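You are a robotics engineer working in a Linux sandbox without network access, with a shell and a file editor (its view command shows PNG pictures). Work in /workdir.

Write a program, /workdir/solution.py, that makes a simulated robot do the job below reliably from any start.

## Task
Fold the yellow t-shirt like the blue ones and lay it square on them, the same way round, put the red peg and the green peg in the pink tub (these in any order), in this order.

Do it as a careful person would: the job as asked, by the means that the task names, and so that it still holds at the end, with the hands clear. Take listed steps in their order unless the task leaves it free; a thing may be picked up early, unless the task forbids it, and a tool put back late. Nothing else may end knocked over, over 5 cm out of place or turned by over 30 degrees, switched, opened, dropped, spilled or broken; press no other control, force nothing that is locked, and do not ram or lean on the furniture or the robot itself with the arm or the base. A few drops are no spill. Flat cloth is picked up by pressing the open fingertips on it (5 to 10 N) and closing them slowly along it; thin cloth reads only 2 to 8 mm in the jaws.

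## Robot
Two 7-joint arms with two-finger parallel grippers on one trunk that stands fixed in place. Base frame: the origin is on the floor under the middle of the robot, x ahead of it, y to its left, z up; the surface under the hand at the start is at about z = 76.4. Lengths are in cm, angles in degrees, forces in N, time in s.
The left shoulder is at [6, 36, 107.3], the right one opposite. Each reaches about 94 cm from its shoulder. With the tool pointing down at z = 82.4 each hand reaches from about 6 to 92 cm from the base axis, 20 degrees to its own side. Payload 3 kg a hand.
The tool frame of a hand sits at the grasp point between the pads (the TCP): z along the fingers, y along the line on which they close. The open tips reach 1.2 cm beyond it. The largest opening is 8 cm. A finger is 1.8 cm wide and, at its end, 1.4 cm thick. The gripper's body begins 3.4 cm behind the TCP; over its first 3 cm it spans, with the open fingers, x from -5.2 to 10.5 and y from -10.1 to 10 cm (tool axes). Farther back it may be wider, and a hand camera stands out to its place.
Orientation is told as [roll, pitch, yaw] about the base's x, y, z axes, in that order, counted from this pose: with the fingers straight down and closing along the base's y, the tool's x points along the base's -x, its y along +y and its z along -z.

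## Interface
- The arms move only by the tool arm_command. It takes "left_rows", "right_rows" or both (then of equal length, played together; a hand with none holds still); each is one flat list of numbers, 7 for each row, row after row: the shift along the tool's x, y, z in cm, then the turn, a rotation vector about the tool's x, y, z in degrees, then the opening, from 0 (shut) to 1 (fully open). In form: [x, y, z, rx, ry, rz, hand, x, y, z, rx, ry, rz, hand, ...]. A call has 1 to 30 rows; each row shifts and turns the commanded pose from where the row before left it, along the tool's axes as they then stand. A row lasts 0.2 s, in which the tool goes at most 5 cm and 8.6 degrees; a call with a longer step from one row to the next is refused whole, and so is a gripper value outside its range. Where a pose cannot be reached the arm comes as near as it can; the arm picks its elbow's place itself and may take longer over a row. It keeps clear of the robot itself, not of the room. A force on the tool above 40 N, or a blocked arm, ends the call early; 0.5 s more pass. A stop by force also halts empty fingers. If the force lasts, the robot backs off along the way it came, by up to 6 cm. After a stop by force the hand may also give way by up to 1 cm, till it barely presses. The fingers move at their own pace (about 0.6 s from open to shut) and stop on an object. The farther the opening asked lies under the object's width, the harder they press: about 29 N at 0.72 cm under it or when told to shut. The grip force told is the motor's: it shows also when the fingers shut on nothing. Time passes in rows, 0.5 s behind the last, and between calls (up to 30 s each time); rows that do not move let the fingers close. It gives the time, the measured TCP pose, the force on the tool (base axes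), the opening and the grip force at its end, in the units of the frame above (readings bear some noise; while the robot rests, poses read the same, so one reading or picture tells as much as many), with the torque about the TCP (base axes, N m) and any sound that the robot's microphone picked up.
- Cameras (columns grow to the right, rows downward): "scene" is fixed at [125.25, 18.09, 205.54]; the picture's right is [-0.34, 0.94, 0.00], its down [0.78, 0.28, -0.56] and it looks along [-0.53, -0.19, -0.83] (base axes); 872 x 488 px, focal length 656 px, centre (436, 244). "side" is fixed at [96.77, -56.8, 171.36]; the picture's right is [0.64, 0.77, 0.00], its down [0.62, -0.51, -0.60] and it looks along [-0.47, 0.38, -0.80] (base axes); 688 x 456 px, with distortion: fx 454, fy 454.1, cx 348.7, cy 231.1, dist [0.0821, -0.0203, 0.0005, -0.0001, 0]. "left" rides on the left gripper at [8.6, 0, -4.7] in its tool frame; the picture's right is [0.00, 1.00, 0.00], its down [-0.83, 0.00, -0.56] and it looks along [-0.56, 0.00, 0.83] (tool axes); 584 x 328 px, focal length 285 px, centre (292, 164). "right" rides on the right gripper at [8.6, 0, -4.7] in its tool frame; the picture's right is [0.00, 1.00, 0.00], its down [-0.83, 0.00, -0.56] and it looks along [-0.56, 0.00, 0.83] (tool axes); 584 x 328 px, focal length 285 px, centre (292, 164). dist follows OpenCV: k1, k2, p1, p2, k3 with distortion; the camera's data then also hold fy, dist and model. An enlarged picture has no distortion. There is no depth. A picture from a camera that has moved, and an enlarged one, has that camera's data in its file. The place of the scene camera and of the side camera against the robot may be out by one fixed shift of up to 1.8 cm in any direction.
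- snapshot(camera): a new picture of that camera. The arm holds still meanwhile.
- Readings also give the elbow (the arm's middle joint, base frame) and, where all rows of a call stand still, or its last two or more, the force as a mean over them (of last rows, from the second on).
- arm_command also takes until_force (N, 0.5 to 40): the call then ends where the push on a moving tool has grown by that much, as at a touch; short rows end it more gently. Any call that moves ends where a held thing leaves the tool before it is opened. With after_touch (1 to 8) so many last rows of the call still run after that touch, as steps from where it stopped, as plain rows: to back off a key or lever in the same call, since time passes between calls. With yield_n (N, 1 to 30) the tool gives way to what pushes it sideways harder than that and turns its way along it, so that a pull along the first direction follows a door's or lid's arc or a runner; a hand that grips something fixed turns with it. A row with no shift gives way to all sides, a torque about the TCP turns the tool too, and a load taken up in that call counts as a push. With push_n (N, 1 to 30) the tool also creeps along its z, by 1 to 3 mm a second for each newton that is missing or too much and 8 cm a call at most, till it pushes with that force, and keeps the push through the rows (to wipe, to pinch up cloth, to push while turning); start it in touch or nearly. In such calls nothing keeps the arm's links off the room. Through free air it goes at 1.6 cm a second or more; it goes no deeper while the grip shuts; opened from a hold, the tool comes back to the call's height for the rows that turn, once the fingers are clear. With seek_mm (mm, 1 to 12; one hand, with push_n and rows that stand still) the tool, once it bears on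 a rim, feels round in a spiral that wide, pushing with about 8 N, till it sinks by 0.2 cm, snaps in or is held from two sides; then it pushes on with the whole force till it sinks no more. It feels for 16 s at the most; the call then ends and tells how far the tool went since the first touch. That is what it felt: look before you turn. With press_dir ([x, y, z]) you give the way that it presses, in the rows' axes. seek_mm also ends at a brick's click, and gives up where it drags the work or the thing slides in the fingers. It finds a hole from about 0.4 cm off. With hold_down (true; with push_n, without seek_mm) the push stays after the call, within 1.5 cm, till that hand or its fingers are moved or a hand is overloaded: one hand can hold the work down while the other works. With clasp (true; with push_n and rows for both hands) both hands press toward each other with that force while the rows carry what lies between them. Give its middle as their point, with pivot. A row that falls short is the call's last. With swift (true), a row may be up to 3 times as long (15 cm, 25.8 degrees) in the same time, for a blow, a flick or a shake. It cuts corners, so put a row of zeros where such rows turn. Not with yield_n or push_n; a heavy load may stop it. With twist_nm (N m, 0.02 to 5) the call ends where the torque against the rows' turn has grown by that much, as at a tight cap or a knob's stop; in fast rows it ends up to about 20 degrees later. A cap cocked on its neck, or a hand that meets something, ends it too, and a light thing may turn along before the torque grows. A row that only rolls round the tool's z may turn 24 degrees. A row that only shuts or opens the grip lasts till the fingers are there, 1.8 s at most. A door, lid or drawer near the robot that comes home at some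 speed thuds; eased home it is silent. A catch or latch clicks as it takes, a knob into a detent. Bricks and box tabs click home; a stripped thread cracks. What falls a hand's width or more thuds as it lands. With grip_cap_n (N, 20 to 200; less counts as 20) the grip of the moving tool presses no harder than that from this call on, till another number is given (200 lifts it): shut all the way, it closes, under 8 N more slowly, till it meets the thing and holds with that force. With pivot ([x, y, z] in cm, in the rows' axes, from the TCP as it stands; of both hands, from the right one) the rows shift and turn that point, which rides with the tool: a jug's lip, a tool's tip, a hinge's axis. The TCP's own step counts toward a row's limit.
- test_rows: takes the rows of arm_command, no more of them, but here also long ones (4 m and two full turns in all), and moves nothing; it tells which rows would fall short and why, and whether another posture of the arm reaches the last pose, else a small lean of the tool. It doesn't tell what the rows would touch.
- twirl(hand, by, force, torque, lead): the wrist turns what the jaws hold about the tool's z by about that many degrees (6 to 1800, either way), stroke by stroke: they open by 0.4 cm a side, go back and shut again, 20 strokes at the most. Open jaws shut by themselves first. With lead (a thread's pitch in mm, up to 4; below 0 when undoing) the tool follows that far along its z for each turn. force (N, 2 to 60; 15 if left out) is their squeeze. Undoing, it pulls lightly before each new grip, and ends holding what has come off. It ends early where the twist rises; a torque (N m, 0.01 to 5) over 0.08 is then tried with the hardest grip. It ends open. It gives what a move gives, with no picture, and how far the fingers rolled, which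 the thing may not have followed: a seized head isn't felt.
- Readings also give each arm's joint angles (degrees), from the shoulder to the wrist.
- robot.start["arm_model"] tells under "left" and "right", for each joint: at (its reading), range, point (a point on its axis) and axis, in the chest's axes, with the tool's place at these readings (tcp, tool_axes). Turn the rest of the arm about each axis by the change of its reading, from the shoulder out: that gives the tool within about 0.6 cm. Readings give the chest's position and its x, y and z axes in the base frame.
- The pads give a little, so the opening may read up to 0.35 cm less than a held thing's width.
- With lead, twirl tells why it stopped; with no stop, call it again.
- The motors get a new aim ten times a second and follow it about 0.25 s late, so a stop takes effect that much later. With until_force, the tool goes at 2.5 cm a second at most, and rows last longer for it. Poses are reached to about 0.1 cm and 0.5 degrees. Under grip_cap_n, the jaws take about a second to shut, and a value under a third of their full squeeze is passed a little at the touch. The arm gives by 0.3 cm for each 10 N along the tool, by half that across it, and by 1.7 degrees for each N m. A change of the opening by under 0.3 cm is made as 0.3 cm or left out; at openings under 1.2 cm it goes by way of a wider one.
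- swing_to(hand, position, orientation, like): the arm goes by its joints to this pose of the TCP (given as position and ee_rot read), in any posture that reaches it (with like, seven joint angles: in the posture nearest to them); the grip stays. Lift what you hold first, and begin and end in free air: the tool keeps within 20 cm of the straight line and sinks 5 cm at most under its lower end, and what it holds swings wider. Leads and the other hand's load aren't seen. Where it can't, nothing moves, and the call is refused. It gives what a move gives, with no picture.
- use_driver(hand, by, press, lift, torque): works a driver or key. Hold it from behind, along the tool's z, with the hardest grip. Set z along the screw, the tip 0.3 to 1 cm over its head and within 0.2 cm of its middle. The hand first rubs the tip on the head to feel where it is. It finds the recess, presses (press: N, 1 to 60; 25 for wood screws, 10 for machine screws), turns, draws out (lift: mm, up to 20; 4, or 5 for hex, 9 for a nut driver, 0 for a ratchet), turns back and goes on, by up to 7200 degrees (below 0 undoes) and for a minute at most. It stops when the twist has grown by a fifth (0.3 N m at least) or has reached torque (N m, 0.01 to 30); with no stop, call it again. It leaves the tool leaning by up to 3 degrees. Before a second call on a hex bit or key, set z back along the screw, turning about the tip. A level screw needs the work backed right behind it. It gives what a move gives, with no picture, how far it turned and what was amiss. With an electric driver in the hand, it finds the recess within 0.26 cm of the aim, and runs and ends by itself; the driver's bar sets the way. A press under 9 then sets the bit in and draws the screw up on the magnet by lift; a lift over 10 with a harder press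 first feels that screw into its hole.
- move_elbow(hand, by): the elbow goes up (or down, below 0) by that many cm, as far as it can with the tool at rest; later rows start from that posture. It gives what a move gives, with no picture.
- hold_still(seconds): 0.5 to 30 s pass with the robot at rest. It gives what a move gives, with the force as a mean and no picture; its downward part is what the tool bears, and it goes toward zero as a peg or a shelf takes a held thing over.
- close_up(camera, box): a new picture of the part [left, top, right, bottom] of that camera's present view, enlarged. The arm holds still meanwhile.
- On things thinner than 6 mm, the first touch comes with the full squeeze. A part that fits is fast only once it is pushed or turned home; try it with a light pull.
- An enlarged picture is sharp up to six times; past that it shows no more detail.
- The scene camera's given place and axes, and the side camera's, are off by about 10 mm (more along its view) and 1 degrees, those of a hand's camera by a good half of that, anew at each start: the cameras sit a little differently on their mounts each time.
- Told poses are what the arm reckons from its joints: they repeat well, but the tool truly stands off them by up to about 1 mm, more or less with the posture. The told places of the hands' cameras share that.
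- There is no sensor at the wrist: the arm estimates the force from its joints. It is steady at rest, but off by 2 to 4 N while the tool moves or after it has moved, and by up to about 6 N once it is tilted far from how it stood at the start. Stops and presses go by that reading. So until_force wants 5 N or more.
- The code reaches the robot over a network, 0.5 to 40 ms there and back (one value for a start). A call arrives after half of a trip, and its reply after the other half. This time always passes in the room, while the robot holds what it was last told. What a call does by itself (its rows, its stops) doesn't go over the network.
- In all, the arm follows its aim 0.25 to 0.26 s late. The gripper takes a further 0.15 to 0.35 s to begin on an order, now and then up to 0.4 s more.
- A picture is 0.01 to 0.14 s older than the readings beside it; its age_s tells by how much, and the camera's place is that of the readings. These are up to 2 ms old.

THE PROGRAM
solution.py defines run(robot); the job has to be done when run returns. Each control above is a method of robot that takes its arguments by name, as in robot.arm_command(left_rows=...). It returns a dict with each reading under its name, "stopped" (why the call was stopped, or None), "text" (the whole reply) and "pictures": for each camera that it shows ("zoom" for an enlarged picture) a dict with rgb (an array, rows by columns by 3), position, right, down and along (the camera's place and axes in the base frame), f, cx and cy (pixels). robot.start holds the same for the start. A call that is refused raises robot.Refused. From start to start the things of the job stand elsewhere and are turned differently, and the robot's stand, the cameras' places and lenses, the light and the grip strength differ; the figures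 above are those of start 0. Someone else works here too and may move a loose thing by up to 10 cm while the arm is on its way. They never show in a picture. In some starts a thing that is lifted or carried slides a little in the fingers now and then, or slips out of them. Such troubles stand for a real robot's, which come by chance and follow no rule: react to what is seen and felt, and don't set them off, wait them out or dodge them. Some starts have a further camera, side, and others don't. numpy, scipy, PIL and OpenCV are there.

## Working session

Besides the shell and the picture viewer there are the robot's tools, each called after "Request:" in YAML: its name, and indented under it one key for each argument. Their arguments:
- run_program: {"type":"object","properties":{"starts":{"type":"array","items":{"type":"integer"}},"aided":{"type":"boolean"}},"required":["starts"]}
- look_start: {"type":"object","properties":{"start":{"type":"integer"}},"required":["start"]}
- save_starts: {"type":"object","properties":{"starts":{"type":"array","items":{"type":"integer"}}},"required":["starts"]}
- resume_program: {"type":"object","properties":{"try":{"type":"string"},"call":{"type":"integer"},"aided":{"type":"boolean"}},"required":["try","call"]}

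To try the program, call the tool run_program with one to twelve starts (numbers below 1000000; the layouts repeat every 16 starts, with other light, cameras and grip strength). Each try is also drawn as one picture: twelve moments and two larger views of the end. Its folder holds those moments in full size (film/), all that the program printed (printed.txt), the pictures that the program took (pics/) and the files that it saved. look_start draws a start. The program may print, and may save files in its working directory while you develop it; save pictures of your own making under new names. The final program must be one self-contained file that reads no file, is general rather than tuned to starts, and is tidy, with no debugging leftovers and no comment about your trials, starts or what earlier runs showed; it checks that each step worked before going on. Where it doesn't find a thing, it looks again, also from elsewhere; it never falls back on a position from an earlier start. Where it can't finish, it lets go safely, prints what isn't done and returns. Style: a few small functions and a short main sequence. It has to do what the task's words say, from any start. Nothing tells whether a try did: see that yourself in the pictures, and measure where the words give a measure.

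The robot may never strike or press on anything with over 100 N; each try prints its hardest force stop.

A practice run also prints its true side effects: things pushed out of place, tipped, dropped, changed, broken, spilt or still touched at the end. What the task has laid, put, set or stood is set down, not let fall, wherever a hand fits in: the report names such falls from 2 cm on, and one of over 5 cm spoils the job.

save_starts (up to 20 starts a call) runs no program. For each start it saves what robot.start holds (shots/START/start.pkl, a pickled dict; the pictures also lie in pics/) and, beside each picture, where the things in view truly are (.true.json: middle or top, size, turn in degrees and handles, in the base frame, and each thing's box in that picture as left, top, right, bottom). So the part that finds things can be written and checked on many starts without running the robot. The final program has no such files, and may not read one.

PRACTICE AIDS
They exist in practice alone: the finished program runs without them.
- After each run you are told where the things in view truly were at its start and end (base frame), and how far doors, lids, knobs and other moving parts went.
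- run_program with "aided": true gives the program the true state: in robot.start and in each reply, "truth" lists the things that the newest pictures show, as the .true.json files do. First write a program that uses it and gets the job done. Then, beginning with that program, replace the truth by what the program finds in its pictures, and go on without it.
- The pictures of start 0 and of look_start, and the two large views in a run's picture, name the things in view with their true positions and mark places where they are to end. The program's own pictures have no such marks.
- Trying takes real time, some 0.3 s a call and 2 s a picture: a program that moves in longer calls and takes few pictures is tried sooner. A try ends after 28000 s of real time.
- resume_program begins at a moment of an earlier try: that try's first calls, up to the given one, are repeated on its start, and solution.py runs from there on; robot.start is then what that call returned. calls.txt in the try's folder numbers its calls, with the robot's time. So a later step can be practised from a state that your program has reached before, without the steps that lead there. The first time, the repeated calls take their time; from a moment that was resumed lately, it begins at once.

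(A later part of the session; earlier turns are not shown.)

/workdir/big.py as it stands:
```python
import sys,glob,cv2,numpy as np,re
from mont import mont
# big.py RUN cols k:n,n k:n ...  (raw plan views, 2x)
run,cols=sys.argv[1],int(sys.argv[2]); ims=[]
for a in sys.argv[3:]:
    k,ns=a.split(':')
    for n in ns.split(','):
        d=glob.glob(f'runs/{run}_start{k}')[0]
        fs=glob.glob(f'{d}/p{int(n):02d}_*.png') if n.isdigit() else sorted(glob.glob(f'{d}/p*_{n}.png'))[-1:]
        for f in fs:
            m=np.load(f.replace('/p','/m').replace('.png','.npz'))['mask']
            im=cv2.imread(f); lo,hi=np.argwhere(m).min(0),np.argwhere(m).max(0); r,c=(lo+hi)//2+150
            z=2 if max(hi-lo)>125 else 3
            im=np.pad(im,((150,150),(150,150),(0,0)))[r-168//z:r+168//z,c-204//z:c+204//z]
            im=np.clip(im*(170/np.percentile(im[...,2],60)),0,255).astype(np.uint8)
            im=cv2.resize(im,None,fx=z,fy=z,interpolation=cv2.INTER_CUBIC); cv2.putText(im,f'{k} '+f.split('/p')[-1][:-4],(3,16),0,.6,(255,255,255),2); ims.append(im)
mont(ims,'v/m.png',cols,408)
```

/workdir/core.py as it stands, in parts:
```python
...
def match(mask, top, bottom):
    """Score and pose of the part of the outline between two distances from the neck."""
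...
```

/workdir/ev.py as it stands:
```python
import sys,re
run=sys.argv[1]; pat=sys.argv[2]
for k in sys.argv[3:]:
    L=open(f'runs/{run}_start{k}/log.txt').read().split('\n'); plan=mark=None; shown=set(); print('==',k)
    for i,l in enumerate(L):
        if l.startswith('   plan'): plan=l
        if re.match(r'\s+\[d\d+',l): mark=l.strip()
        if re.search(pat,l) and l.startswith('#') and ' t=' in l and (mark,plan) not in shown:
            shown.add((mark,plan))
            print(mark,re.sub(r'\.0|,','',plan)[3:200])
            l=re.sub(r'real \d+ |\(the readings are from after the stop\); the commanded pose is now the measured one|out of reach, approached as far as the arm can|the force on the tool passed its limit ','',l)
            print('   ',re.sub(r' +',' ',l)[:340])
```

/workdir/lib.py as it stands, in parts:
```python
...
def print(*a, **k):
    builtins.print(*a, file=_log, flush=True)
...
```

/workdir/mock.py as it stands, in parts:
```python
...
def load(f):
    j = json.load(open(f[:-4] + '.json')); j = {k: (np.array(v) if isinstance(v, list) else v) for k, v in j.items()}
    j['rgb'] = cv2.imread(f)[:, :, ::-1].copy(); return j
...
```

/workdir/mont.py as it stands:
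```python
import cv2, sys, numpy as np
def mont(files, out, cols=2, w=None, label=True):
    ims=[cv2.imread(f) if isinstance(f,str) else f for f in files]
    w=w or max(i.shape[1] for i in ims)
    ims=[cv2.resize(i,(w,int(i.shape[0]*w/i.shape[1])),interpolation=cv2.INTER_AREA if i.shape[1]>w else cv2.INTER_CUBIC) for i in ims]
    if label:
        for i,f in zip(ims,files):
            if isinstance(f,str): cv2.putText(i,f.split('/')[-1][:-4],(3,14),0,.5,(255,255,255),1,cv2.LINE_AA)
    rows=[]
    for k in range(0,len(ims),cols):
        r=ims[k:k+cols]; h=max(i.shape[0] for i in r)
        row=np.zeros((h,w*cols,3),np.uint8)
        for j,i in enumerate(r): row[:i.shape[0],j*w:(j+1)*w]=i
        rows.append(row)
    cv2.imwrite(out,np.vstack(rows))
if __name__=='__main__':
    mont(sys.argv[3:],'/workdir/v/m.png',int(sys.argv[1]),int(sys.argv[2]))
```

View /workdir/v/m.png

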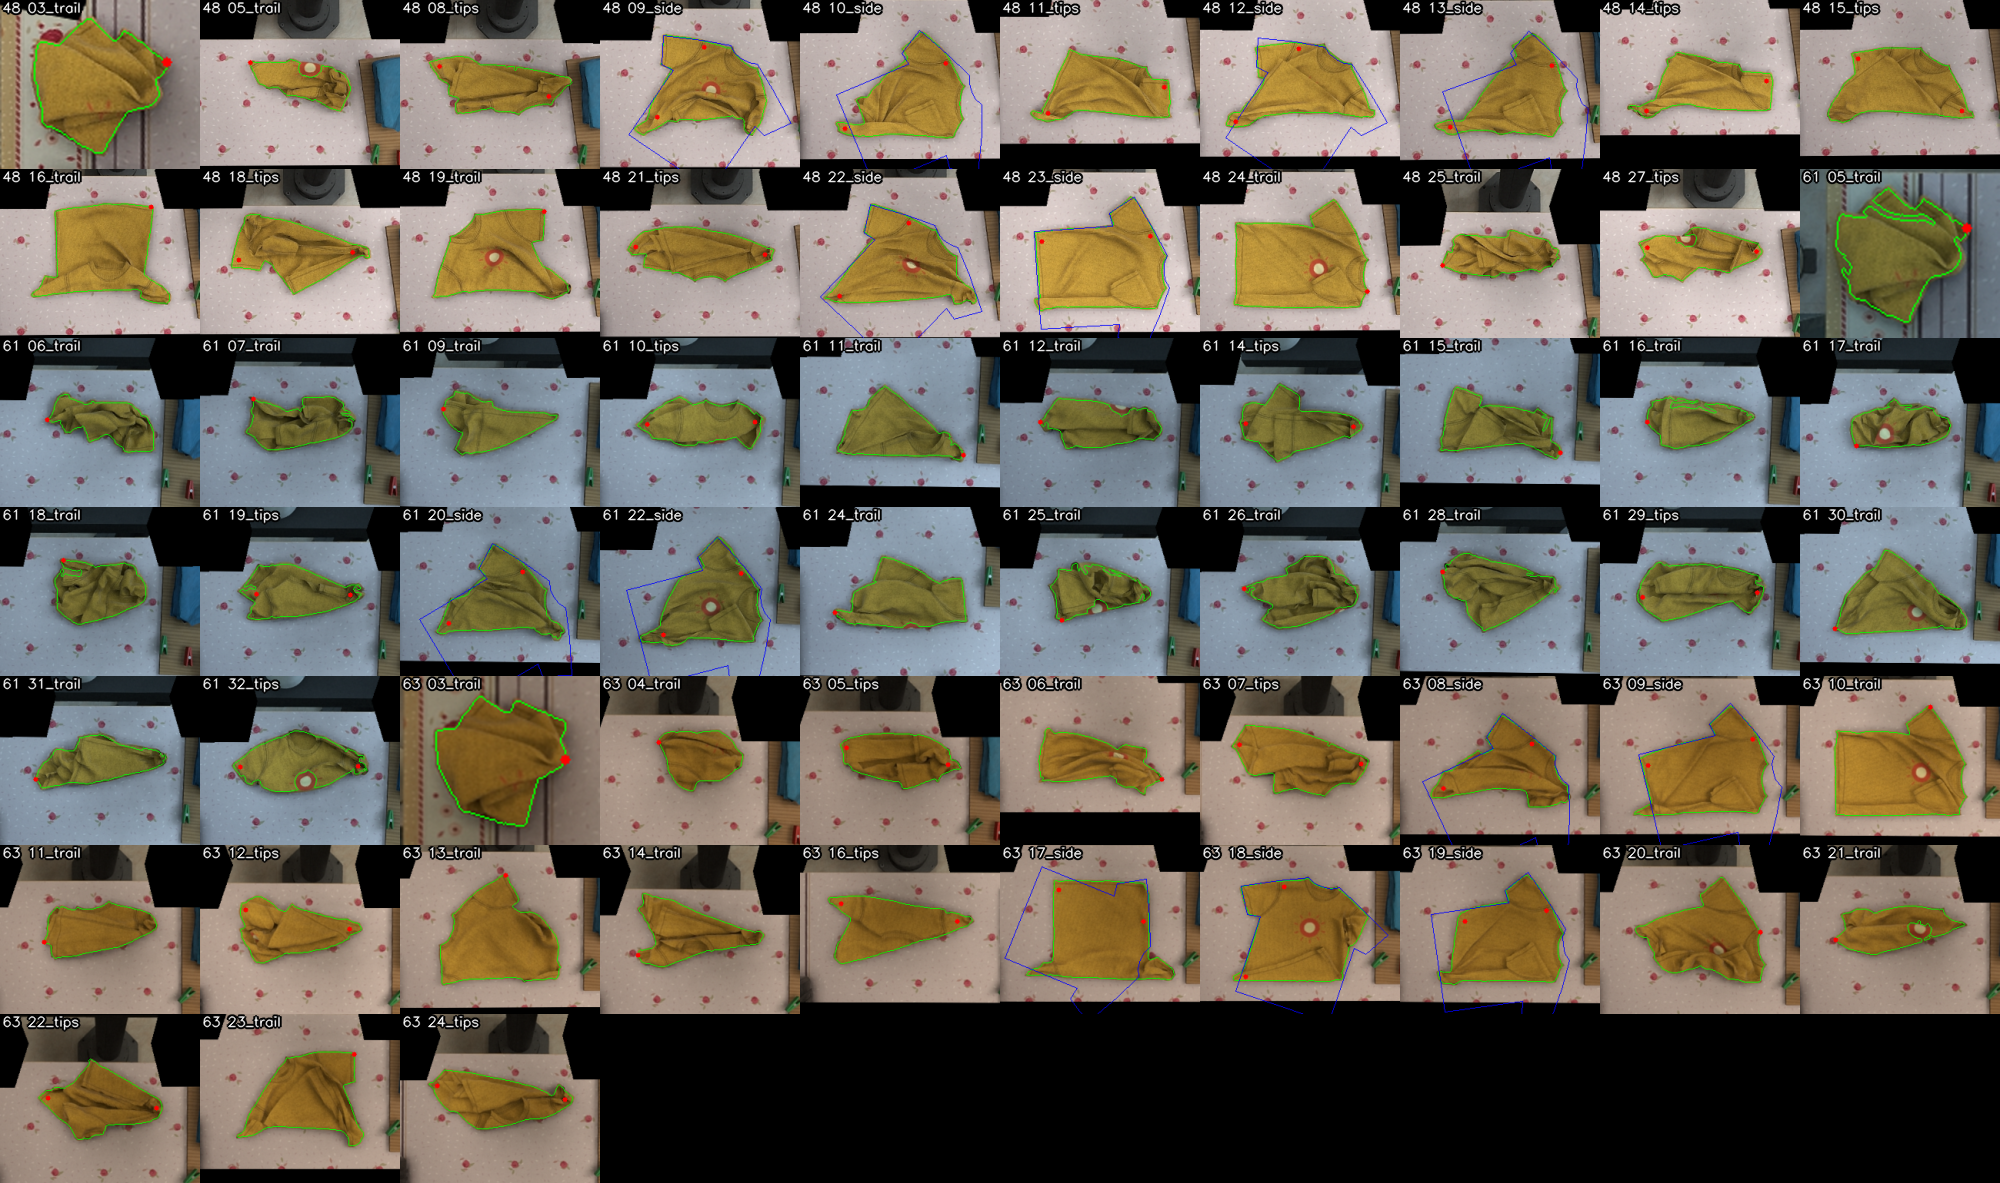

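```bash
cd /workdir && cat > tq.py <<'E'
import sys,glob,re,cv2,json,numpy as np
from itertools import combinations
out=[]
for run in sys.argv[1:]:
  for d in sorted(glob.glob(f'runs/{run}_*'), key=lambda d:int(d.split('start')[1])):
    ev=[]; tr=None
    for l in open(d+'/log.txt'):
        m=re.match(r'#\d+ snapshot \S+ \S+ (\[\[.*\]\]) (\[.*?\])',l)
        if m: tr=np.array(eval(m[1])+[eval(m[2])])
        m=re.match(r'\s+\[d(\d+)_(\w+)\]',l)
        if m and m[2] in('first','side','trail','tips'): ev.append(dict(n=int(m[1]),k=m[2],tr=tr,ok=False))
        if l.startswith('   plan') and ev and not ev[-1]['ok']: ev[-1]['ok']=True; ev[-1]['plan']=eval(l[l.index('['):])
        if 'push_n' in l and ev and 'o' not in ev[-1]: ev[-1]['o']=[float(x) for x in re.findall(r' o([\d.]+)',l)]
        if l.startswith('TROUBLE'): ev.append(dict(k='T',ok=True))
    ev=[e for e in ev if e['ok']]
    for i,e in enumerate(ev[:-1]):
        n=ev[i+1]
        if e['k']=='trail' and n['k']!='T' and 'o' in e:
            m=np.load(f"{d}/m{n['n']:02d}_{n['k']}.npz")['mask']; P=np.argwhere(m).astype(np.float32)*.25
            h=cv2.convexHull(P)[:,0]; L=max(np.linalg.norm(a-b) for a,b in combinations(h,2))
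            m=np.load(f"{d}/m{e['n']:02d}_trail.npz")['mask']; P=np.argwhere(m)*.25+(10,-110); p=np.array(e['plan'][0][1][:2]); q=np.array(e['plan'][0][2][:2])
            area=(np.linalg.norm(P-p,axis=1)<7).sum()/16
            dist=np.linalg.norm(n['tr'][:,:2]-q,axis=1)
            out.append((ev[i-1]['k'] if i else '-',e['o'][0],round(area),round(float(L)),'held',['hem','hem','slv','slv','neck'][dist.argmin()],round(dist.min()),'2nd',round(np.sort(dist)[1]),n['k'],ev[i+2]['k'] if i+2<len(ev) else '',run,d.split('start')[1],e['n']))
for o in sorted(out): print(*o)
E
python3 tq.py 023 024
```

```text
- 0.0 79 35 held hem 9 2nd 12 trail tips 024 57 4
- 0.0 84 34 held slv 3 2nd 7 trail tips 024 48 3
- 0.15 81 32 held hem 10 2nd 10 trail tips 024 62 4
- 0.18 80 37 held hem 14 2nd 17 trail tips 024 50 4
- 0.26 79 38 held hem 7 2nd 9 trail tips 024 49 4
- 0.29 81 39 held hem 10 2nd 11 trail tips 024 52 5
- 0.29 83 28 held hem 15 2nd 18 trail trail 024 59 3
- 0.3 82 41 held hem 8 2nd 12 trail tips 023 38 4
- 0.32 79 41 held hem 4 2nd 8 trail tips 024 60 3
- 0.32 83 40 held hem 6 2nd 11 trail tips 023 40 3
- 0.33 70 41 held hem 6 2nd 7 trail tips 023 35 3
- 0.36 70 40 held hem 9 2nd 10 trail tips 023 44 3
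- 0.37 81 38 held hem 6 2nd 8 trail tips 023 46 4
- 0.4 86 36 held hem 8 2nd 11 trail trail 024 61 5
- 0.41 77 39 held slv 9 2nd 12 trail tips 023 34 4
- 0.42 72 41 held hem 8 2nd 9 trail tips 024 51 3
- 0.44 84 40 held slv 8 2nd 10 trail tips 023 45 4
- 0.46 81 37 held hem 11 2nd 16 trail tips 023 39 4
- 0.48 75 41 held hem 9 2nd 13 trail tips 023 42 5
- 0.48 82 39 held hem 9 2nd 16 trail tips 023 41 4
- 0.49 78 40 held hem 6 2nd 10 trail tips 023 32 3
- 0.5 80 34 held hem 7 2nd 8 trail tips 023 37 4
- 0.59 77 28 held hem 11 2nd 15 trail tips 024 63 3
- 0.65 78 34 held hem 13 2nd 16 trail tips 024 55 4
T 0.09 75 27 held slv 8 2nd 12 trail tips 023 40 15
T 0.22 97 35 held slv 13 2nd 14 trail tips 023 39 16
T 0.32 129 44 held neck 7 2nd 16 trail trail 024 59 18
T 0.4 74 39 held neck 4 2nd 7 trail trail 023 44 20
T 0.42 83 38 held neck 3 2nd 16 trail tips 024 48 24
T 0.47 71 37 held neck 4 2nd 11 trail trail 024 61 25
T 0.48 60 37 held neck 4 2nd 13 trail tips 023 41 15
T 0.48 83 42 held neck 1 2nd 17 trail tips 024 63 20
T 0.49 69 29 held slv 11 2nd 12 trail trail 023 32 15
T 0.5 69 32 held hem 16 2nd 16 trail tips 023 37 16
T 0.53 61 41 held slv 4 2nd 13 trail T 023 34 22
T 0.85 58 47 held slv 3 2nd 15 tips side 023 46 19
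T 0.89 125 34 held slv 8 2nd 8 trail tips 024 50 24
side 0.3 69 37 held slv 2 2nd 19 trail tips 024 63 10
side 0.34 86 38 held slv 2 2nd 22 trail T 024 59 29
side 0.41 68 44 held slv 1 2nd 19 trail tips 023 46 12
side 0.43 75 44 held slv 4 2nd 20 tips trail 023 32 21
side 0.52 86 38 held slv 4 2nd 15 trail tips 024 50 13
tips 0.0 65 45 held hem 2 2nd 24 tips trail 024 48 16
tips 0.27 37 46 held hem 3 2nd 18 tips trail 023 39 22
tips 0.32 28 48 held hem 2 2nd 24 tips trail 023 44 6
tips 0.33 72 44 held slv 9 2nd 11 tips side 024 63 6
tips 0.33 80 49 held slv 6 2nd 20 tips side 024 59 8
tips 0.34 62 47 held slv 1 2nd 19 tips side 024 59 24
tips 0.34 66 44 held slv 2 2nd 19 trail tips 023 39 19
tips 0.35 70 46 held slv 3 2nd 21 tips T 023 38 15
tips 0.36 65 48 held slv 3 2nd 22 tips side 023 44 9
tips 0.36 72 47 held slv 2 2nd 19 tips side 023 34 15
tips 0.37 60 42 held slv 1 2nd 19 trail tips 024 63 13
tips 0.37 70 47 held slv 1 2nd 19 tips T 024 63 23
tips 0.37 72 50 held slv 4 2nd 20 tips T 023 41 25
tips 0.39 95 40 held neck 4 2nd 14 trail tips 023 34 12
tips 0.4 64 47 held slv 1 2nd 21 tips side 024 48 19
tips 0.42 59 50 held slv 5 2nd 21 tips trail 023 34 8
tips 0.44 64 38 held hem 5 2nd 19 trail tips 023 46 7
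tips 0.45 78 53 held slv 3 2nd 18 tips side 023 35 18
tips 0.47 60 39 held neck 7 2nd 8 trail tips 024 61 11
tips 0.57 77 34 held neck 3 2nd 6 trail tips 023 38 12
tips 0.62 62 43 held hem 1 2nd 22 trail tips 024 61 30
tips 0.63 38 50 held hem 2 2nd 15 tips T 023 35 14
tips 0.78 50 35 held hem 1 2nd 16 trail trail 024 61 15
tips 0.78 66 37 held slv 5 2nd 12 trail tips 024 50 7
trail 0.18 72 46 held hem 5 2nd 28 tips T 023 41 16
trail 0.18 89 40 held hem 4 2nd 14 tips trail 024 63 11
trail 0.2 62 45 held slv 2 2nd 19 tips side 023 39 6
trail 0.2 77 39 held slv 6 2nd 16 tips side 023 40 16
trail 0.24 75 41 held hem 7 2nd 20 tips trail 023 39 17
trail 0.26 73 44 held slv 5 2nd 19 tips side 024 49 5
trail 0.27 71 51 held slv 5 2nd 18 tips side 023 45 5
trail 0.29 61 44 held slv 3 2nd 17 tips side 024 60 4
trail 0.29 63 43 held hem 2 2nd 11 tips trail 023 39 20
trail 0.29 72 40 held hem 6 2nd 18 tips T 024 48 25
trail 0.3 71 47 held slv 4 2nd 20 tips trail 024 50 5
trail 0.3 75 45 held slv 3 2nd 19 tips side 024 50 14
trail 0.32 68 45 held slv 3 2nd 20 tips side 023 38 5
trail 0.34 65 48 held slv 2 2nd 21 tips side 024 57 5
trail 0.34 79 39 held hem 2 2nd 21 tips trail 024 61 12
trail 0.36 60 46 held slv 1 2nd 20 tips side 023 35 4
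trail 0.37 71 40 held slv 2 2nd 17 tips side 024 50 8
trail 0.38 63 48 held slv 8 2nd 20 tips side 023 42 6
trail 0.38 71 47 held hem 2 2nd 26 tips trail 024 59 5
trail 0.38 74 43 held hem 3 2nd 18 tips trail 024 59 21
trail 0.39 59 46 held slv 3 2nd 19 tips side 023 40 4
trail 0.4 66 36 held slv 2 2nd 4 trail T 023 44 22
trail 0.4 66 47 held slv 3 2nd 18 tips side 023 32 4
trail 0.4 68 44 held slv 1 2nd 21 tips T 024 61 31
trail 0.4 70 38 held hem 9 2nd 16 trail tips 024 61 26
trail 0.4 81 41 held slv 9 2nd 13 tips trail 024 61 9
trail 0.41 69 47 held slv 1 2nd 20 tips side 023 46 8
trail 0.41 74 46 held slv 2 2nd 16 tips side 023 46 13
trail 0.43 64 40 held slv 2 2nd 15 tips side 024 61 18
trail 0.43 67 37 held hem 8 2nd 25 trail tips 024 61 7
trail 0.43 70 45 held hem 4 2nd 23 tips trail 023 38 13
trail 0.43 75 37 held hem 2 2nd 13 trail trail 023 44 21
trail 0.43 82 41 held neck 5 2nd 9 tips trail 024 61 28
trail 0.44 54 47 held slv 1 2nd 23 tips side 024 63 14
trail 0.44 59 44 held slv 5 2nd 9 tips side 023 41 5
trail 0.44 72 43 held hem 2 2nd 24 tips trail 024 50 25
trail 0.46 72 37 held neck 2 2nd 9 trail tips 024 59 4
trail 0.47 73 35 held neck 2 2nd 13 trail trail 024 61 6
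trail 0.47 75 30 held hem 2 2nd 7 trail tips 024 61 17
trail 0.48 63 37 held slv 8 2nd 9 trail tips 024 59 20
trail 0.48 69 40 held hem 2 2nd 23 tips trail 024 63 21
trail 0.49 52 44 held hem 3 2nd 20 tips trail 023 34 13
trail 0.56 76 43 held neck 1 2nd 11 tips side 023 32 17
trail 0.59 78 37 held hem 3 2nd 17 trail tips 023 32 16
trail 0.6 54 45 held slv 6 2nd 18 tips side 024 51 4
trail 0.61 52 42 held slv 3 2nd 17 tips trail 023 44 4
trail 0.61 63 42 held neck 4 2nd 6 tips side 024 55 5
trail 0.61 67 45 held slv 2 2nd 15 tips side 023 37 17
trail 0.63 63 43 held slv 3 2nd 17 tips trail 023 34 5
trail 0.63 78 43 held neck 6 2nd 9 tips side 024 62 5
trail 0.66 68 43 held slv 4 2nd 18 tips side 024 52 6
trail 0.68 54 43 held slv 3 2nd 11 tips trail 023 46 5
trail 0.7 63 47 held slv 1 2nd 7 tips side 024 48 5
trail 0.7 76 40 held slv 6 2nd 6 tips trail 024 63 4
trail 0.78 75 32 held neck 6 2nd 12 trail trail 024 61 16
trail 0.79 58 47 held slv 2 2nd 9 tips side 023 37 5
trail 0.85 71 37 held hem 3 2nd 7 trail trail 024 59 19
```

```bash
cd /workdir && for r in 023 024; do for d in runs/${r}_*; do python3 - $d <<'E'
import sys,re
ev=[];last=None
for l in open(sys.argv[1]+'/log.txt'):
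    if l.startswith('   sides'):
        s=eval(l[9:].replace('np.float64','')); import numpy as np
        a=min(s,key=lambda a:0.04*a[1][3]*np.cos(np.radians(a[1][2]+90))-a[0]); last=f"{a[0]:.2f}/{a[2]}"
    m=re.match(r'\s+\[d(\d+)_(trail|tips|side|first)\]',l)
    if m: cur=m[2]
    if l.startswith('   plan') and last: ev.append((cur,last)); last=None
for i,(k,s) in enumerate(ev):
    if k=='side' and ev[i-1][0]!='side':
        j=i
        while j<len(ev) and ev[j][0]=='side': j+=1
        print(sys.argv[1][5:],' '.join(e[1] for e in ev[i:j]),'->',*(ev[j] if j<len(ev) else ()))
E
done; done | sort -k2; python3 ev.py 024 'short|out of reach' 55 60 62 61 | cut -c1-330
```

```text
023_start37 0.66/4.7 0.82/3.0 -> trail 0.83/0.4
024_start61 0.67/9.0 0.75/12.1 -> trail 0.56/8.3
023_start42 0.67/9.5 0.89/9.1 0.87/1.3 -> first 0.90/0.6
024_start52 0.68/10.2 0.85/2.6 -> first 0.91/0.3
024_start59 0.68/7.7 0.77/1.9 -> trail 0.88/0.5
024_start63 0.68/9.7 0.87/8.4 0.83/7.9 -> trail 0.86/7.0
024_start48 0.69/14.0 0.65/9.2 -> tips 0.54/5.3
023_start32 0.71/3.6 0.86/0.7 -> trail 0.84/1.0
023_start41 0.72/10.7 0.86/1.7 -> first 0.88/0.5
023_start37 0.72/11.5 0.85/1.3 -> first 0.86/0.4
023_start46 0.74/11.4 0.85/4.1 -> trail 0.88/1.9
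024_start63 0.74/9.1 0.78/3.0 -> trail 0.88/0.6
023_start38 0.75/10.0 0.90/0.5 -> first 0.84/0.4
024_start62 0.75/6.2 0.89/0.6 -> first 0.90/0.6
024_start55 0.77/10.0 0.72/3.3 -> first 0.91/0.5
023_start34 0.77/10.1 0.91/4.4 0.89/0.6 -> trail 0.83/0.8
024_start57 0.77/12.8 0.87/1.2 -> first 0.89/0.7
023_start37 0.78/10.3 -> tips 0.57/7.2
024_start49 0.78/11.1 0.83/6.1 -> first 0.89/1.8
023_start39 0.78/9.7 0.83/2.6 -> first 0.89/0.4
023_start35 0.79/10.6 0.77/3.2 -> first 0.88/0.5
024_start51 0.79/8.6 0.81/2.6 -> first 0.87/0.5
024_start50 0.80/10.1 0.77/4.7 0.84/1.2 -> trail 0.74/0.7
023_start44 0.80/12.3 0.81/4.6 0.91/0.5 -> first 0.89/0.4
023_start40 0.80/12.6 0.88/2.8 0.90/0.4 -> first 0.87/0.7
024_start59 0.80/9.2 0.82/2.7 -> first 0.92/1.0
023_start38 0.81/10.3 0.86/1.3 -> first 0.86/0.5
024_start60 0.81/9.6 0.87/1.5 -> first 0.87/0.5
024_start48 0.82/11.7 0.72/6.0 -> tips 0.59/4.3
023_start46 0.82/11.8 0.86/4.5 ->
024_start48 0.82/9.2 0.90/0.5 -> trail 0.86/0.5
023_start45 0.85/10.2 0.86/1.1 -> first 0.85/0.6
023_start40 0.85/11.4 0.83/3.1 -> first 0.88/0.5
023_start32 0.85/9.9 0.89/3.1 -> first 0.89/0.5
023_start46 0.86/11.3 0.88/0.6 -> trail 0.84/0.9
023_start35 0.86/9.7 ->
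023_start41 0.87/8.3 ->
024_start50 0.89/9.1 0.89/0.6 -> first 0.84/0.6
== 55
[d11_strip] plan (0 0) [('l' [42 -32 78 -31 12 -7] [30 7 84 -89 -1 -20]) ('r' [53 -39 78 149 -12 7] [30 -6 84 91 -1 22])]
    #97 t=256.2 l5: [ 39.9 -30.8 104.8] [ 0. -14. -30.] F[-0.1 0.2 0.2] o5.51 j[-84 -38 137] left hand : row 5 (row 5: the arm would meet the other arm; short by 3.5 cm and 0.0 degrees)
== 60
[d10_strip] plan (0 0) [('l' [59 -6 78 -29 12 -7] [49 37 84 -87 1 -22]) ('r' [70 -12 78 151 -12 7] [50 23 84 93 -1 22])]
    #93 t=237.7 l5: [ 57. -4.3 101.8] [ -0. -14. -29.] F[0.4 1.2 0.5] o5.51 j[-82 -30 115] left hand : row 4 (row 4: the arm would meet the other arm; short by 2.8 cm and 0.0 degrees)
== 62
[d10_strip] plan (0 0) [('l' [43 -33 78 -30 12 -7] [29 7 84 -88 -1 -20]) ('r' [54 -39 78 150 -12 7] [30 -7 84 92 -1 22])]
    #95 t=255.9 l5: [ 40.2 -31.1 98.4] [ 0. -14. -30.] F[-0.4 0.6 -1. ] o5.46 j[-86 -42 140] left hand : row 3 (row 3: the arm would meet the other arm; short by 2.2 cm and 0.0 degrees)
== 61
[d20_side] plan (0 0) [('l' [45 -21 78 -55 0 -0] [70 -13 79 -90 10 -7]) ('r' [62 -45 78 125 0 0] [70 -43 79 90 0 -0])]
    #163 t=397.1 l5: [ 44.9 -20.7 106.4] [ 0. 0. -55.] F[-0.4 0.6 0.8] o4.5 j[-111 -26 164] left hand : row 5 (row 5: the arm would meet the other arm; short by 1.8 cm and 0.0 degrees)
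```

```bash
cd /workdir && grep -A8 -m1 "d10_strip" runs/024_start62/log.txt >/dev/null; sed -n '/d10_strip/,/push_n/p' runs/024_start62/log.txt | sed -E 's/out of reach, approached as far as the arm can//; s/real [0-9]+ //' | cut -c1-250; python3 big.py 024 5 49:stacked 50:stacked 51:stacked 52:stacked 55:stacked 57:stacked 59:stacked 60:stacked 62:stacked
```

```text
   [d10_strip]
   plan (0, 0) [('l', [43.0, -33.0, 78.0, -30.0, 12.0, -7.0], [29.0, 7.0, 84.0, -88.0, -1.0, -20.0]), ('r', [54.0, -39.0, 78.0, 150.0, -12.0, 7.0], [30.0, -7.0, 84.0, 92.0, -1.0, 22.0])]
#94 t=254.7 l19: [ 40.1 -31.1  88.6] [  0. -14. -30.] F[-1.7  1.2 -0.8] o5.46 j[-88 -50 144] r19: [ 56.7 -40.5  88.9] [ -1. -14. 150.] F[-1.5  0.8  0.3] o5.49 j[ 28  19 -36]  
   UNWIND left [-87.7, -49.9, 144.1, 84.9, 26.2, 42.9, 21.4]
#95 t=255.9 l5: [ 40.2 -31.1  98.4] [  0. -14. -30.] F[-0.4  0.6 -1. ] o5.46 j[-86 -42 140]   left hand : row 3 (row 3: the arm would meet the other arm; short by 2.2 cm and 0.0 degrees)
#96 t=256.6 l3: [ 40.2 -31.1  98.3] [  0. -14. -30.] F[-0.7  0.2 -1.3] o5.46 j[-86 -42 140]   left hand : row 1 (row 1: the arm would meet the other arm; short by 3.0 cm and 0.0 degrees)
#97 t=257.3 l3: [ 40.2 -31.1  98.3] [  0. -14. -30.] F[-0.8  0.1 -1.3] o5.46 j[-86 -42 140]   left hand : row 1 (row 1: the arm would meet the other arm; short by 3.1 cm and 0.0 degrees)
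#98 t=258.1 l3: [ 40.2 -31.1  98.3] [  0. -14. -30.] F[-0.6  0.2 -1.3] o5.46 j[-86 -42 140]   left hand : row 1 (row 1: the arm would meet the other arm; short by 3.1 cm and 0.0 degrees)
#99 t=258.8 l3: [ 40.2 -31.1  98.3] [  0. -14. -30.] F[-0.7  0.2 -1.2] o5.46 j[-86 -42 140]   left hand : row 1 (row 1: the arm would meet the other arm; short by 3.1 cm and 0.0 degrees)
#100 t=259.5 l3: [ 40.2 -31.1  98.3] [  0. -14. -30.] F[-0.9  0.1 -1.1] o5.46 j[-86 -42 140]   left hand : row 1 (row 1: the arm would meet the other arm; short by 3.1 cm and 0.0 degrees)
#101 t=260.9 l3: [ 40.1 -31.1  88.6] [  0. -14. -30.] F[-1.5  0.8  0.3] o5.46 j[-88 -50 144]  
#102 t=262.1 l3: [ 42.4 -32.3  79. ] [  0. -14. -30.] F[-2.1  0.4 -0.2] o5.46 j[-92 -64 146] r3: [ 54.4 -39.6  78.8] [  0. -14. 149.] F[-1.6  0.7  2.1] o5.49 j[ 24  29 -28]  
#103 t=271.7 l17: [ 42.6 -32.6  78.2] [ -0. -14. -30.] F[-1.3  0.7  8. ] o0.69 j[-93 -66 146] r17: [ 54.4 -39.5  78.2] [ -0. -14. 149.] F[-1.7  1.4 10.1] o0.81 j[ 23  30 -27] {'push_n': 8} 
```

View /workdir/v/m.png

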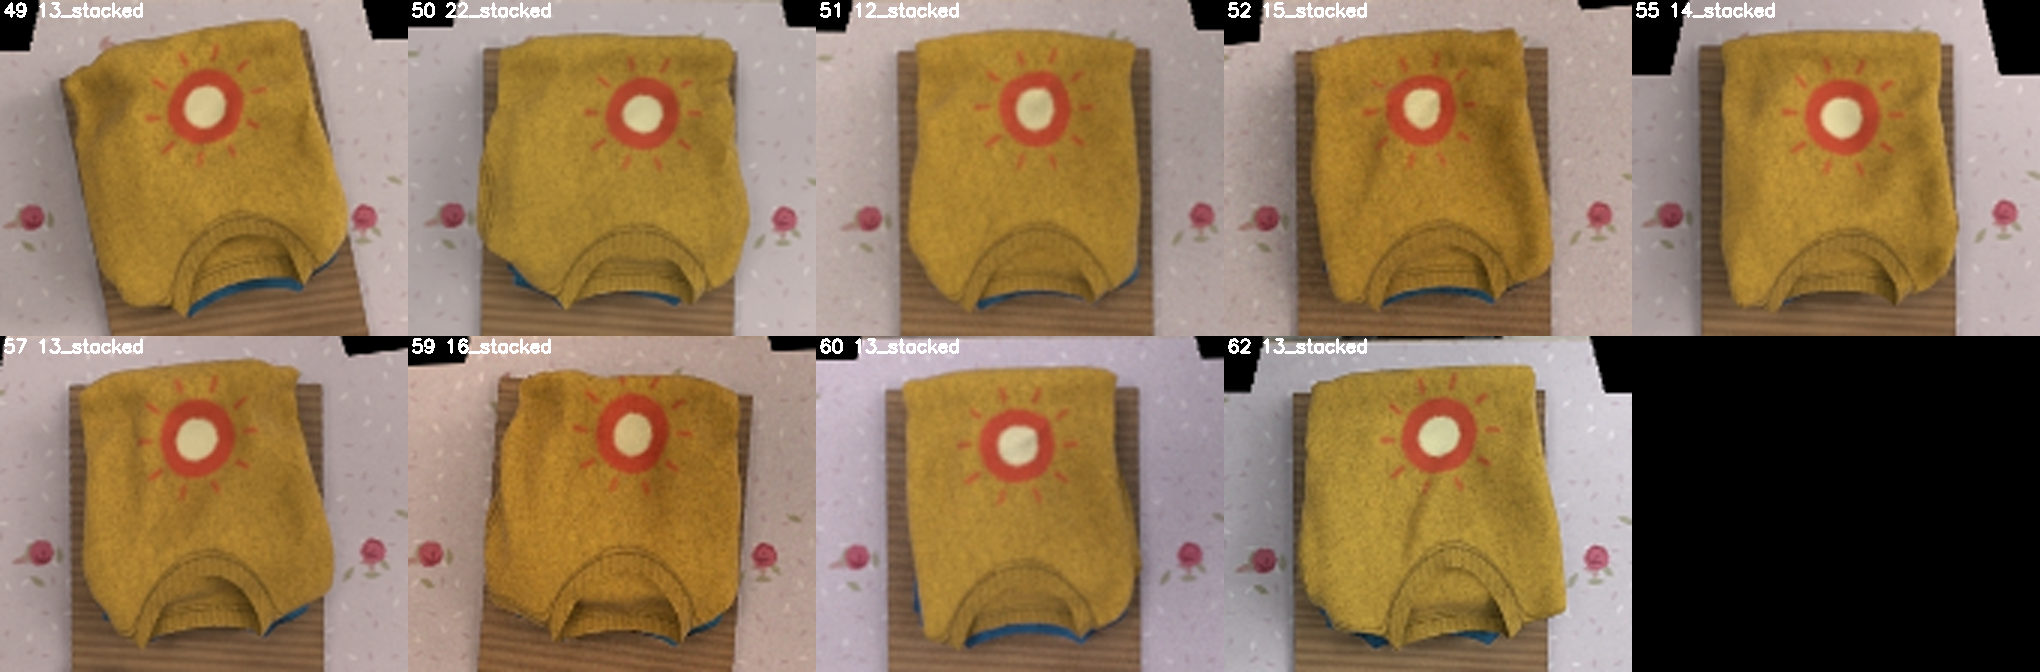

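```bash
cd /workdir && python3 ev.py 023 'short|out of reach' 38 39 41 45 46 | cut -c1-300; grep -h -B1 -A4 UNWIND runs/024_start{49,51,55,60}/log.txt | grep -E "UNWIND|like" | sed -E "s/real [0-9]+ //; s/\{'hand.*//" | cut -c1-150
```

```text
== 38
[d17_tips] plan (0 0) [('l' [45 13 78 -106 0 0] [66 16 79 -90 0 0]) ('r' [34 -27 78 74 0 0] [66 -25 79 90 0 0])]
    #148 t=408.9 l3: [45. 13. 78.9] [ 0. 0. -106.] F[0.1 0.1 1. ] o3.41 j[-21 29 43] r3: [ 33.8 -27.3 81. ] [ 1. 0. 74.] F[-1. 0.3 0.6] o3.35 j[ 88 -2 -75] right hand : row 3 (row 3: joint 4 at its end (1 is at the shoulder); short by 2.1 cm and 1.0 degrees)
== 39
[d10_first] plan (0 0) [('l' [53 -17 78 -94 -0 -0] [50 -16 79 -120 0 0]) ('r' [51 -53 78 86 0 0] [32 -48 79 60 -0 0])]
    #95 t=241.7 l3: [ 50.3 -16.3 81.3] [ 0. -0. -120.] F[-0.8 1. -0.3] o3.19 j[-96 -54 139] r3: [ 32.1 -47.9 80.3] [ 1. 0. 60.] F[ 1. -1.5 -1.5] o3.22 j[-80 2 50] right hand : row 1 (row 1: joint 4 at its end (1 is at the shoulder); short by 1.0 cm and 1.0 degrees)
== 41
[d18_tips] plan (0 0) [('l' [40 18 78 -102 0 0] [63 21 79 -90 0 0]) ('r' [31 -24 78 -78 1 -4] [63 -21 79 -90 0 0])]
    #134 t=353.8 l3: [39.7 17.5 85.6] [ -0. -0. -103.] F[-1.6 0.7 0.5] o3.4 j[12 -1 17] r3: [ 30.8 -22.7 87.7] [ -4. -5. -77.] F[0.6 0.3 0.5] o3.37 j[ 41 -21 -15] right hand : row 1 (row 1: joint 4, 7 at its end (1 is at the shoulder); short by 2.2 cm and 1.0 degrees)
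[d20_tips] plan (0 0) [('l' [40 17 78 -102 0 0] [63 20 79 -90 0 0]) ('r' [31 -24 78 -78 1 -4] [63 -21 79 -90 0 0])]
    #150 t=380.4 l3: [39.8 17.2 85.5] [ 0. -0. -102.] F[-0.2 0. -0.1] o3.44 j[10 0 19] r3: [ 30.8 -22.7 87.7] [ -4. -5. -76.] F[0.8 0.4 0.2] o3.44 j[ 40 -21 -14] right hand : row 1 (row 1: joint 4, 7 at its end (1 is at the shoulder); short by 2.1 cm and 1.0 degrees)
[d22_tips] plan (0 0) [('l' [40 18 78 -102 0 0] [63 21 79 -90 0 0]) ('r' [31 -24 78 -78 1 -4] [63 -21 79 -90 0 0])]
    #166 t=406.8 l3: [39.7 17.8 85.6] [ 0. 0. -102.] F[ 0.1 -0.1 -0.1] o3.44 j[ 7 -1 21] r3: [ 30.8 -22.7 87.7] [ -4. -5. -77.] F[-0.8 -2.4 0.6] o3.4 j[ 40 -21 -14] right hand : row 1 (row 1: joint 4, 7 at its end (1 is at the shoulder); short by 2.1 cm and 1.0 degrees)
== 45
[d11_first] plan (0 0) [('l' [51 -12 78 -91 -0 -0] [50 -10 79 -120 0 0]) ('r' [51 -47 78 89 0 0] [32 -41 79 60 -6 1])]
    #110 t=240.4 l3: [50.3 -9.6 81.3] [ 0. -0. -120.] F[ 1.8 -0.2 0.3] o3.2 j[-82 -61 119] r3: [ 32.2 -41. 79.3] [ 6. 2. 60.] F[-0.9 -1.3 0.1] o3.25 j[-62 3 45] right hand : row 1 (row 1: joint 4 at its end (1 is at the shoulder); short by 2.1 cm and 1.0 degrees)
== 46
[d09_tips] plan (0 1) [('l' [39 -24 78 -86 0 -0] [63 -19 79 -90 4 -4]) ('r' [42 -68 78 -36 6 -5] [63 -64 79 -90 0 -8])]
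    #81 t=207.3 l30: [ 29.3 -18.2 108.5] [ -0. 0. -90.] F[ 0.9 -0.4 -0.7] o0.48 j[-59 -12 122] r30: [ 27.3 -64.7 108.4] [ -0. -8. -90.] F[ 0.2 1.2 -0.9] o0.2 j[-69 -41 16] left hand : row 15 (row 15: the arm would meet the other arm; short by 1.9 cm and 0.0 degrees)
[d10_side] plan (0 0) [('l' [39 -38 78 -226 8 -9] [70 -21 79 -240 24 -21]) ('r' [60 -60 78 134 0 0] [70 -52 79 90 0 -0])]
    #90 t=232.8 l5: [ 38.1 -35.9 107.8] [ 1. 13. 134.] F[ 1.3 -0.6 -0.1] o4.45 j[37 50 54] left hand : row 5 (row 5: the arm would meet the other arm; short by 0.5 cm and 0.0 degrees)
[d16_side] plan (0 0) [('l' [41 -35 78 -228 4 -4] [70 -21 79 -240 25 -23]) ('r' [61 -57 78 132 0 0] [70 -52 79 90 0 -0])]
    #147 t=412.6 l7: [ 69.2 -20.5 79.6] [-10. 25. 119.] F[-0.2 0. -1.5] o0.34 j[-127 -70 162] r7: [ 70.5 -51.9 79. ] [ 0. 0. 90.] F[-1.7 0.1 1.7] o0.78 j[-7 43 -7] left hand : row 7 (row 7: joint 3, 7 at its end (1 is at the shoulder); short by 1.7 cm and 7.0 degrees)
[d21_side] plan (0 0) [('l' [39 -38 78 -220 11 -9] [70 -21 79 -240 25 -23]) ('r' [60 -56 78 140 0 0] [70 -52 79 90 0 -0])]
    #201 t=573.4 l9: [ 69.3 -20.5 79.7] [-10. 26. 118.] F[-0.4 -2.5 -0.7] o0.31 j[-127 -70 162] r9: [ 70.6 -51.9 79. ] [ 0. 0. 90.] F[-2.8 3.8 1.3] o0.34 j[-5 43 -9] left hand : row 9 (row 9: joint 3, 7 at its end (1 is at the shoulder); short by 1.6 cm and 7.0 degrees)
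   UNWIND left [127.5, 59.3, -90.4, 145.4, 71.2, 65.4, -108.2]
#46 t=106.4 l0: [ 41.3  12.6 108.4] [  0.  -0. -94.] F[-0.2 -0.2  1.5] o3.44 j[  1 -26  29] 
   UNWIND left [-98.3, -8.1, 143.6, 146.9, 6.0, 13.4, 9.6]
#91 t=236.5 l0: [ 42.    2.1 108.5] [ -0. -14. -31.] F[-0.9  1.6 -0.4] o5.47 j[  0 -22  42] 
   UNWIND left [120.1, 55.1, -85.6, 138.3, 67.5, 62.2, -96.2]
#44 t=100.5 l0: [ 44.6  10.3 108.4] [  0.   0. -85.] F[-0.1 -0.8 -1.4] o3.36 j[ -6 -19  37] 
   UNWIND left [-99.2, -37.7, 126.5, 112.5, 39.7, 50.5, -68.3]
#67 t=173.5 l0: [ 57.9   4.4 108.3] [ -0.   0. -74.] F[-0.3 -0.5 -0.7] o4.47 j[ 2 11 31] 
   UNWIND left [-72.3, -38.9, 117.3, 125.7, 58.0, 33.6, -24.6]
#92 t=241.5 l0: [ 48.5  -3.7 108.2] [ -0. -14. -30.] F[-0.2  0.   0.6] o5.49 j[-2 -2 45] 
   UNWIND right [68.1, -20.6, -120.8, 131.5, -27.9, 41.2, 5.3]
#26 t=39.8 r0: [ 37.9 -77.3 108.5] [ -0.   0. -38.] F[-0.7  1.2  0.7] o3.37 j[-62  -5  10] 
   UNWIND left [44.8, 32.6, 16.4, 101.9, -11.7, 47.7, -25.5]
#50 t=106.6 l0: [ 39.4 -20.7 108.3] [ -0.   0. -93.] F[-0.8 -0.1 -0.1] o3.37 j[ 8 38 69] 
   UNWIND left [-103.2, -50.4, 142.4, 80.1, 32.9, 60.7, -54.7]
#83 t=215.7 l0: [ 53.1 -19.4 108.3] [ -0.   0. -88.] F[-0.1  0.9  0.9] o4.49 j[18 45 52] 
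   UNWIND left [-86.4, -48.8, 143.1, 86.8, 27.2, 42.3, 20.5]
   UNWIND left [-113.9, -51.5, 142.1, 77.0, 32.8, 62.8, 72.6]
#136 t=346.0 l0: [ 62.6 -10.9 108.3] [ 0.  0. 49.] F[-0.2 -0.4 -0.7] o3.98 j[14 43 43] 
   UNWIND left [56.1, 21.1, -27.9, 122.6, 15.5, 39.7, -86.7]
#46 t=100.9 l0: [ 56.1   8.9 108.5] [   0.   -0. -104.] F[ 0.4  1.  -1.6] o3.38 j[ 3  3 26] 
   UNWIND left [-106.1, -36.3, 129.7, 112.2, 36.7, 49.6, -86.2]
#79 t=203.8 l0: [ 60.1   8.4 108.4] [ -0.  -0. -90.] F[-0.1  2.3 -0.1] o4.5 j[ 0 11 29] 
   UNWIND left [-90.5, -42.3, 126.2, 111.6, 52.1, 37.3, -22.7]
   UNWIND left [-147.4, -55.4, 140.8, 70.7, 34.9, 65.8, -188.7]
#119 t=294.9 l0: [ 80.6  26.4 108.2] [  0.   4. 180.] F[0.  1.9 1.4] o3.98 j[10 38 -4] 
```

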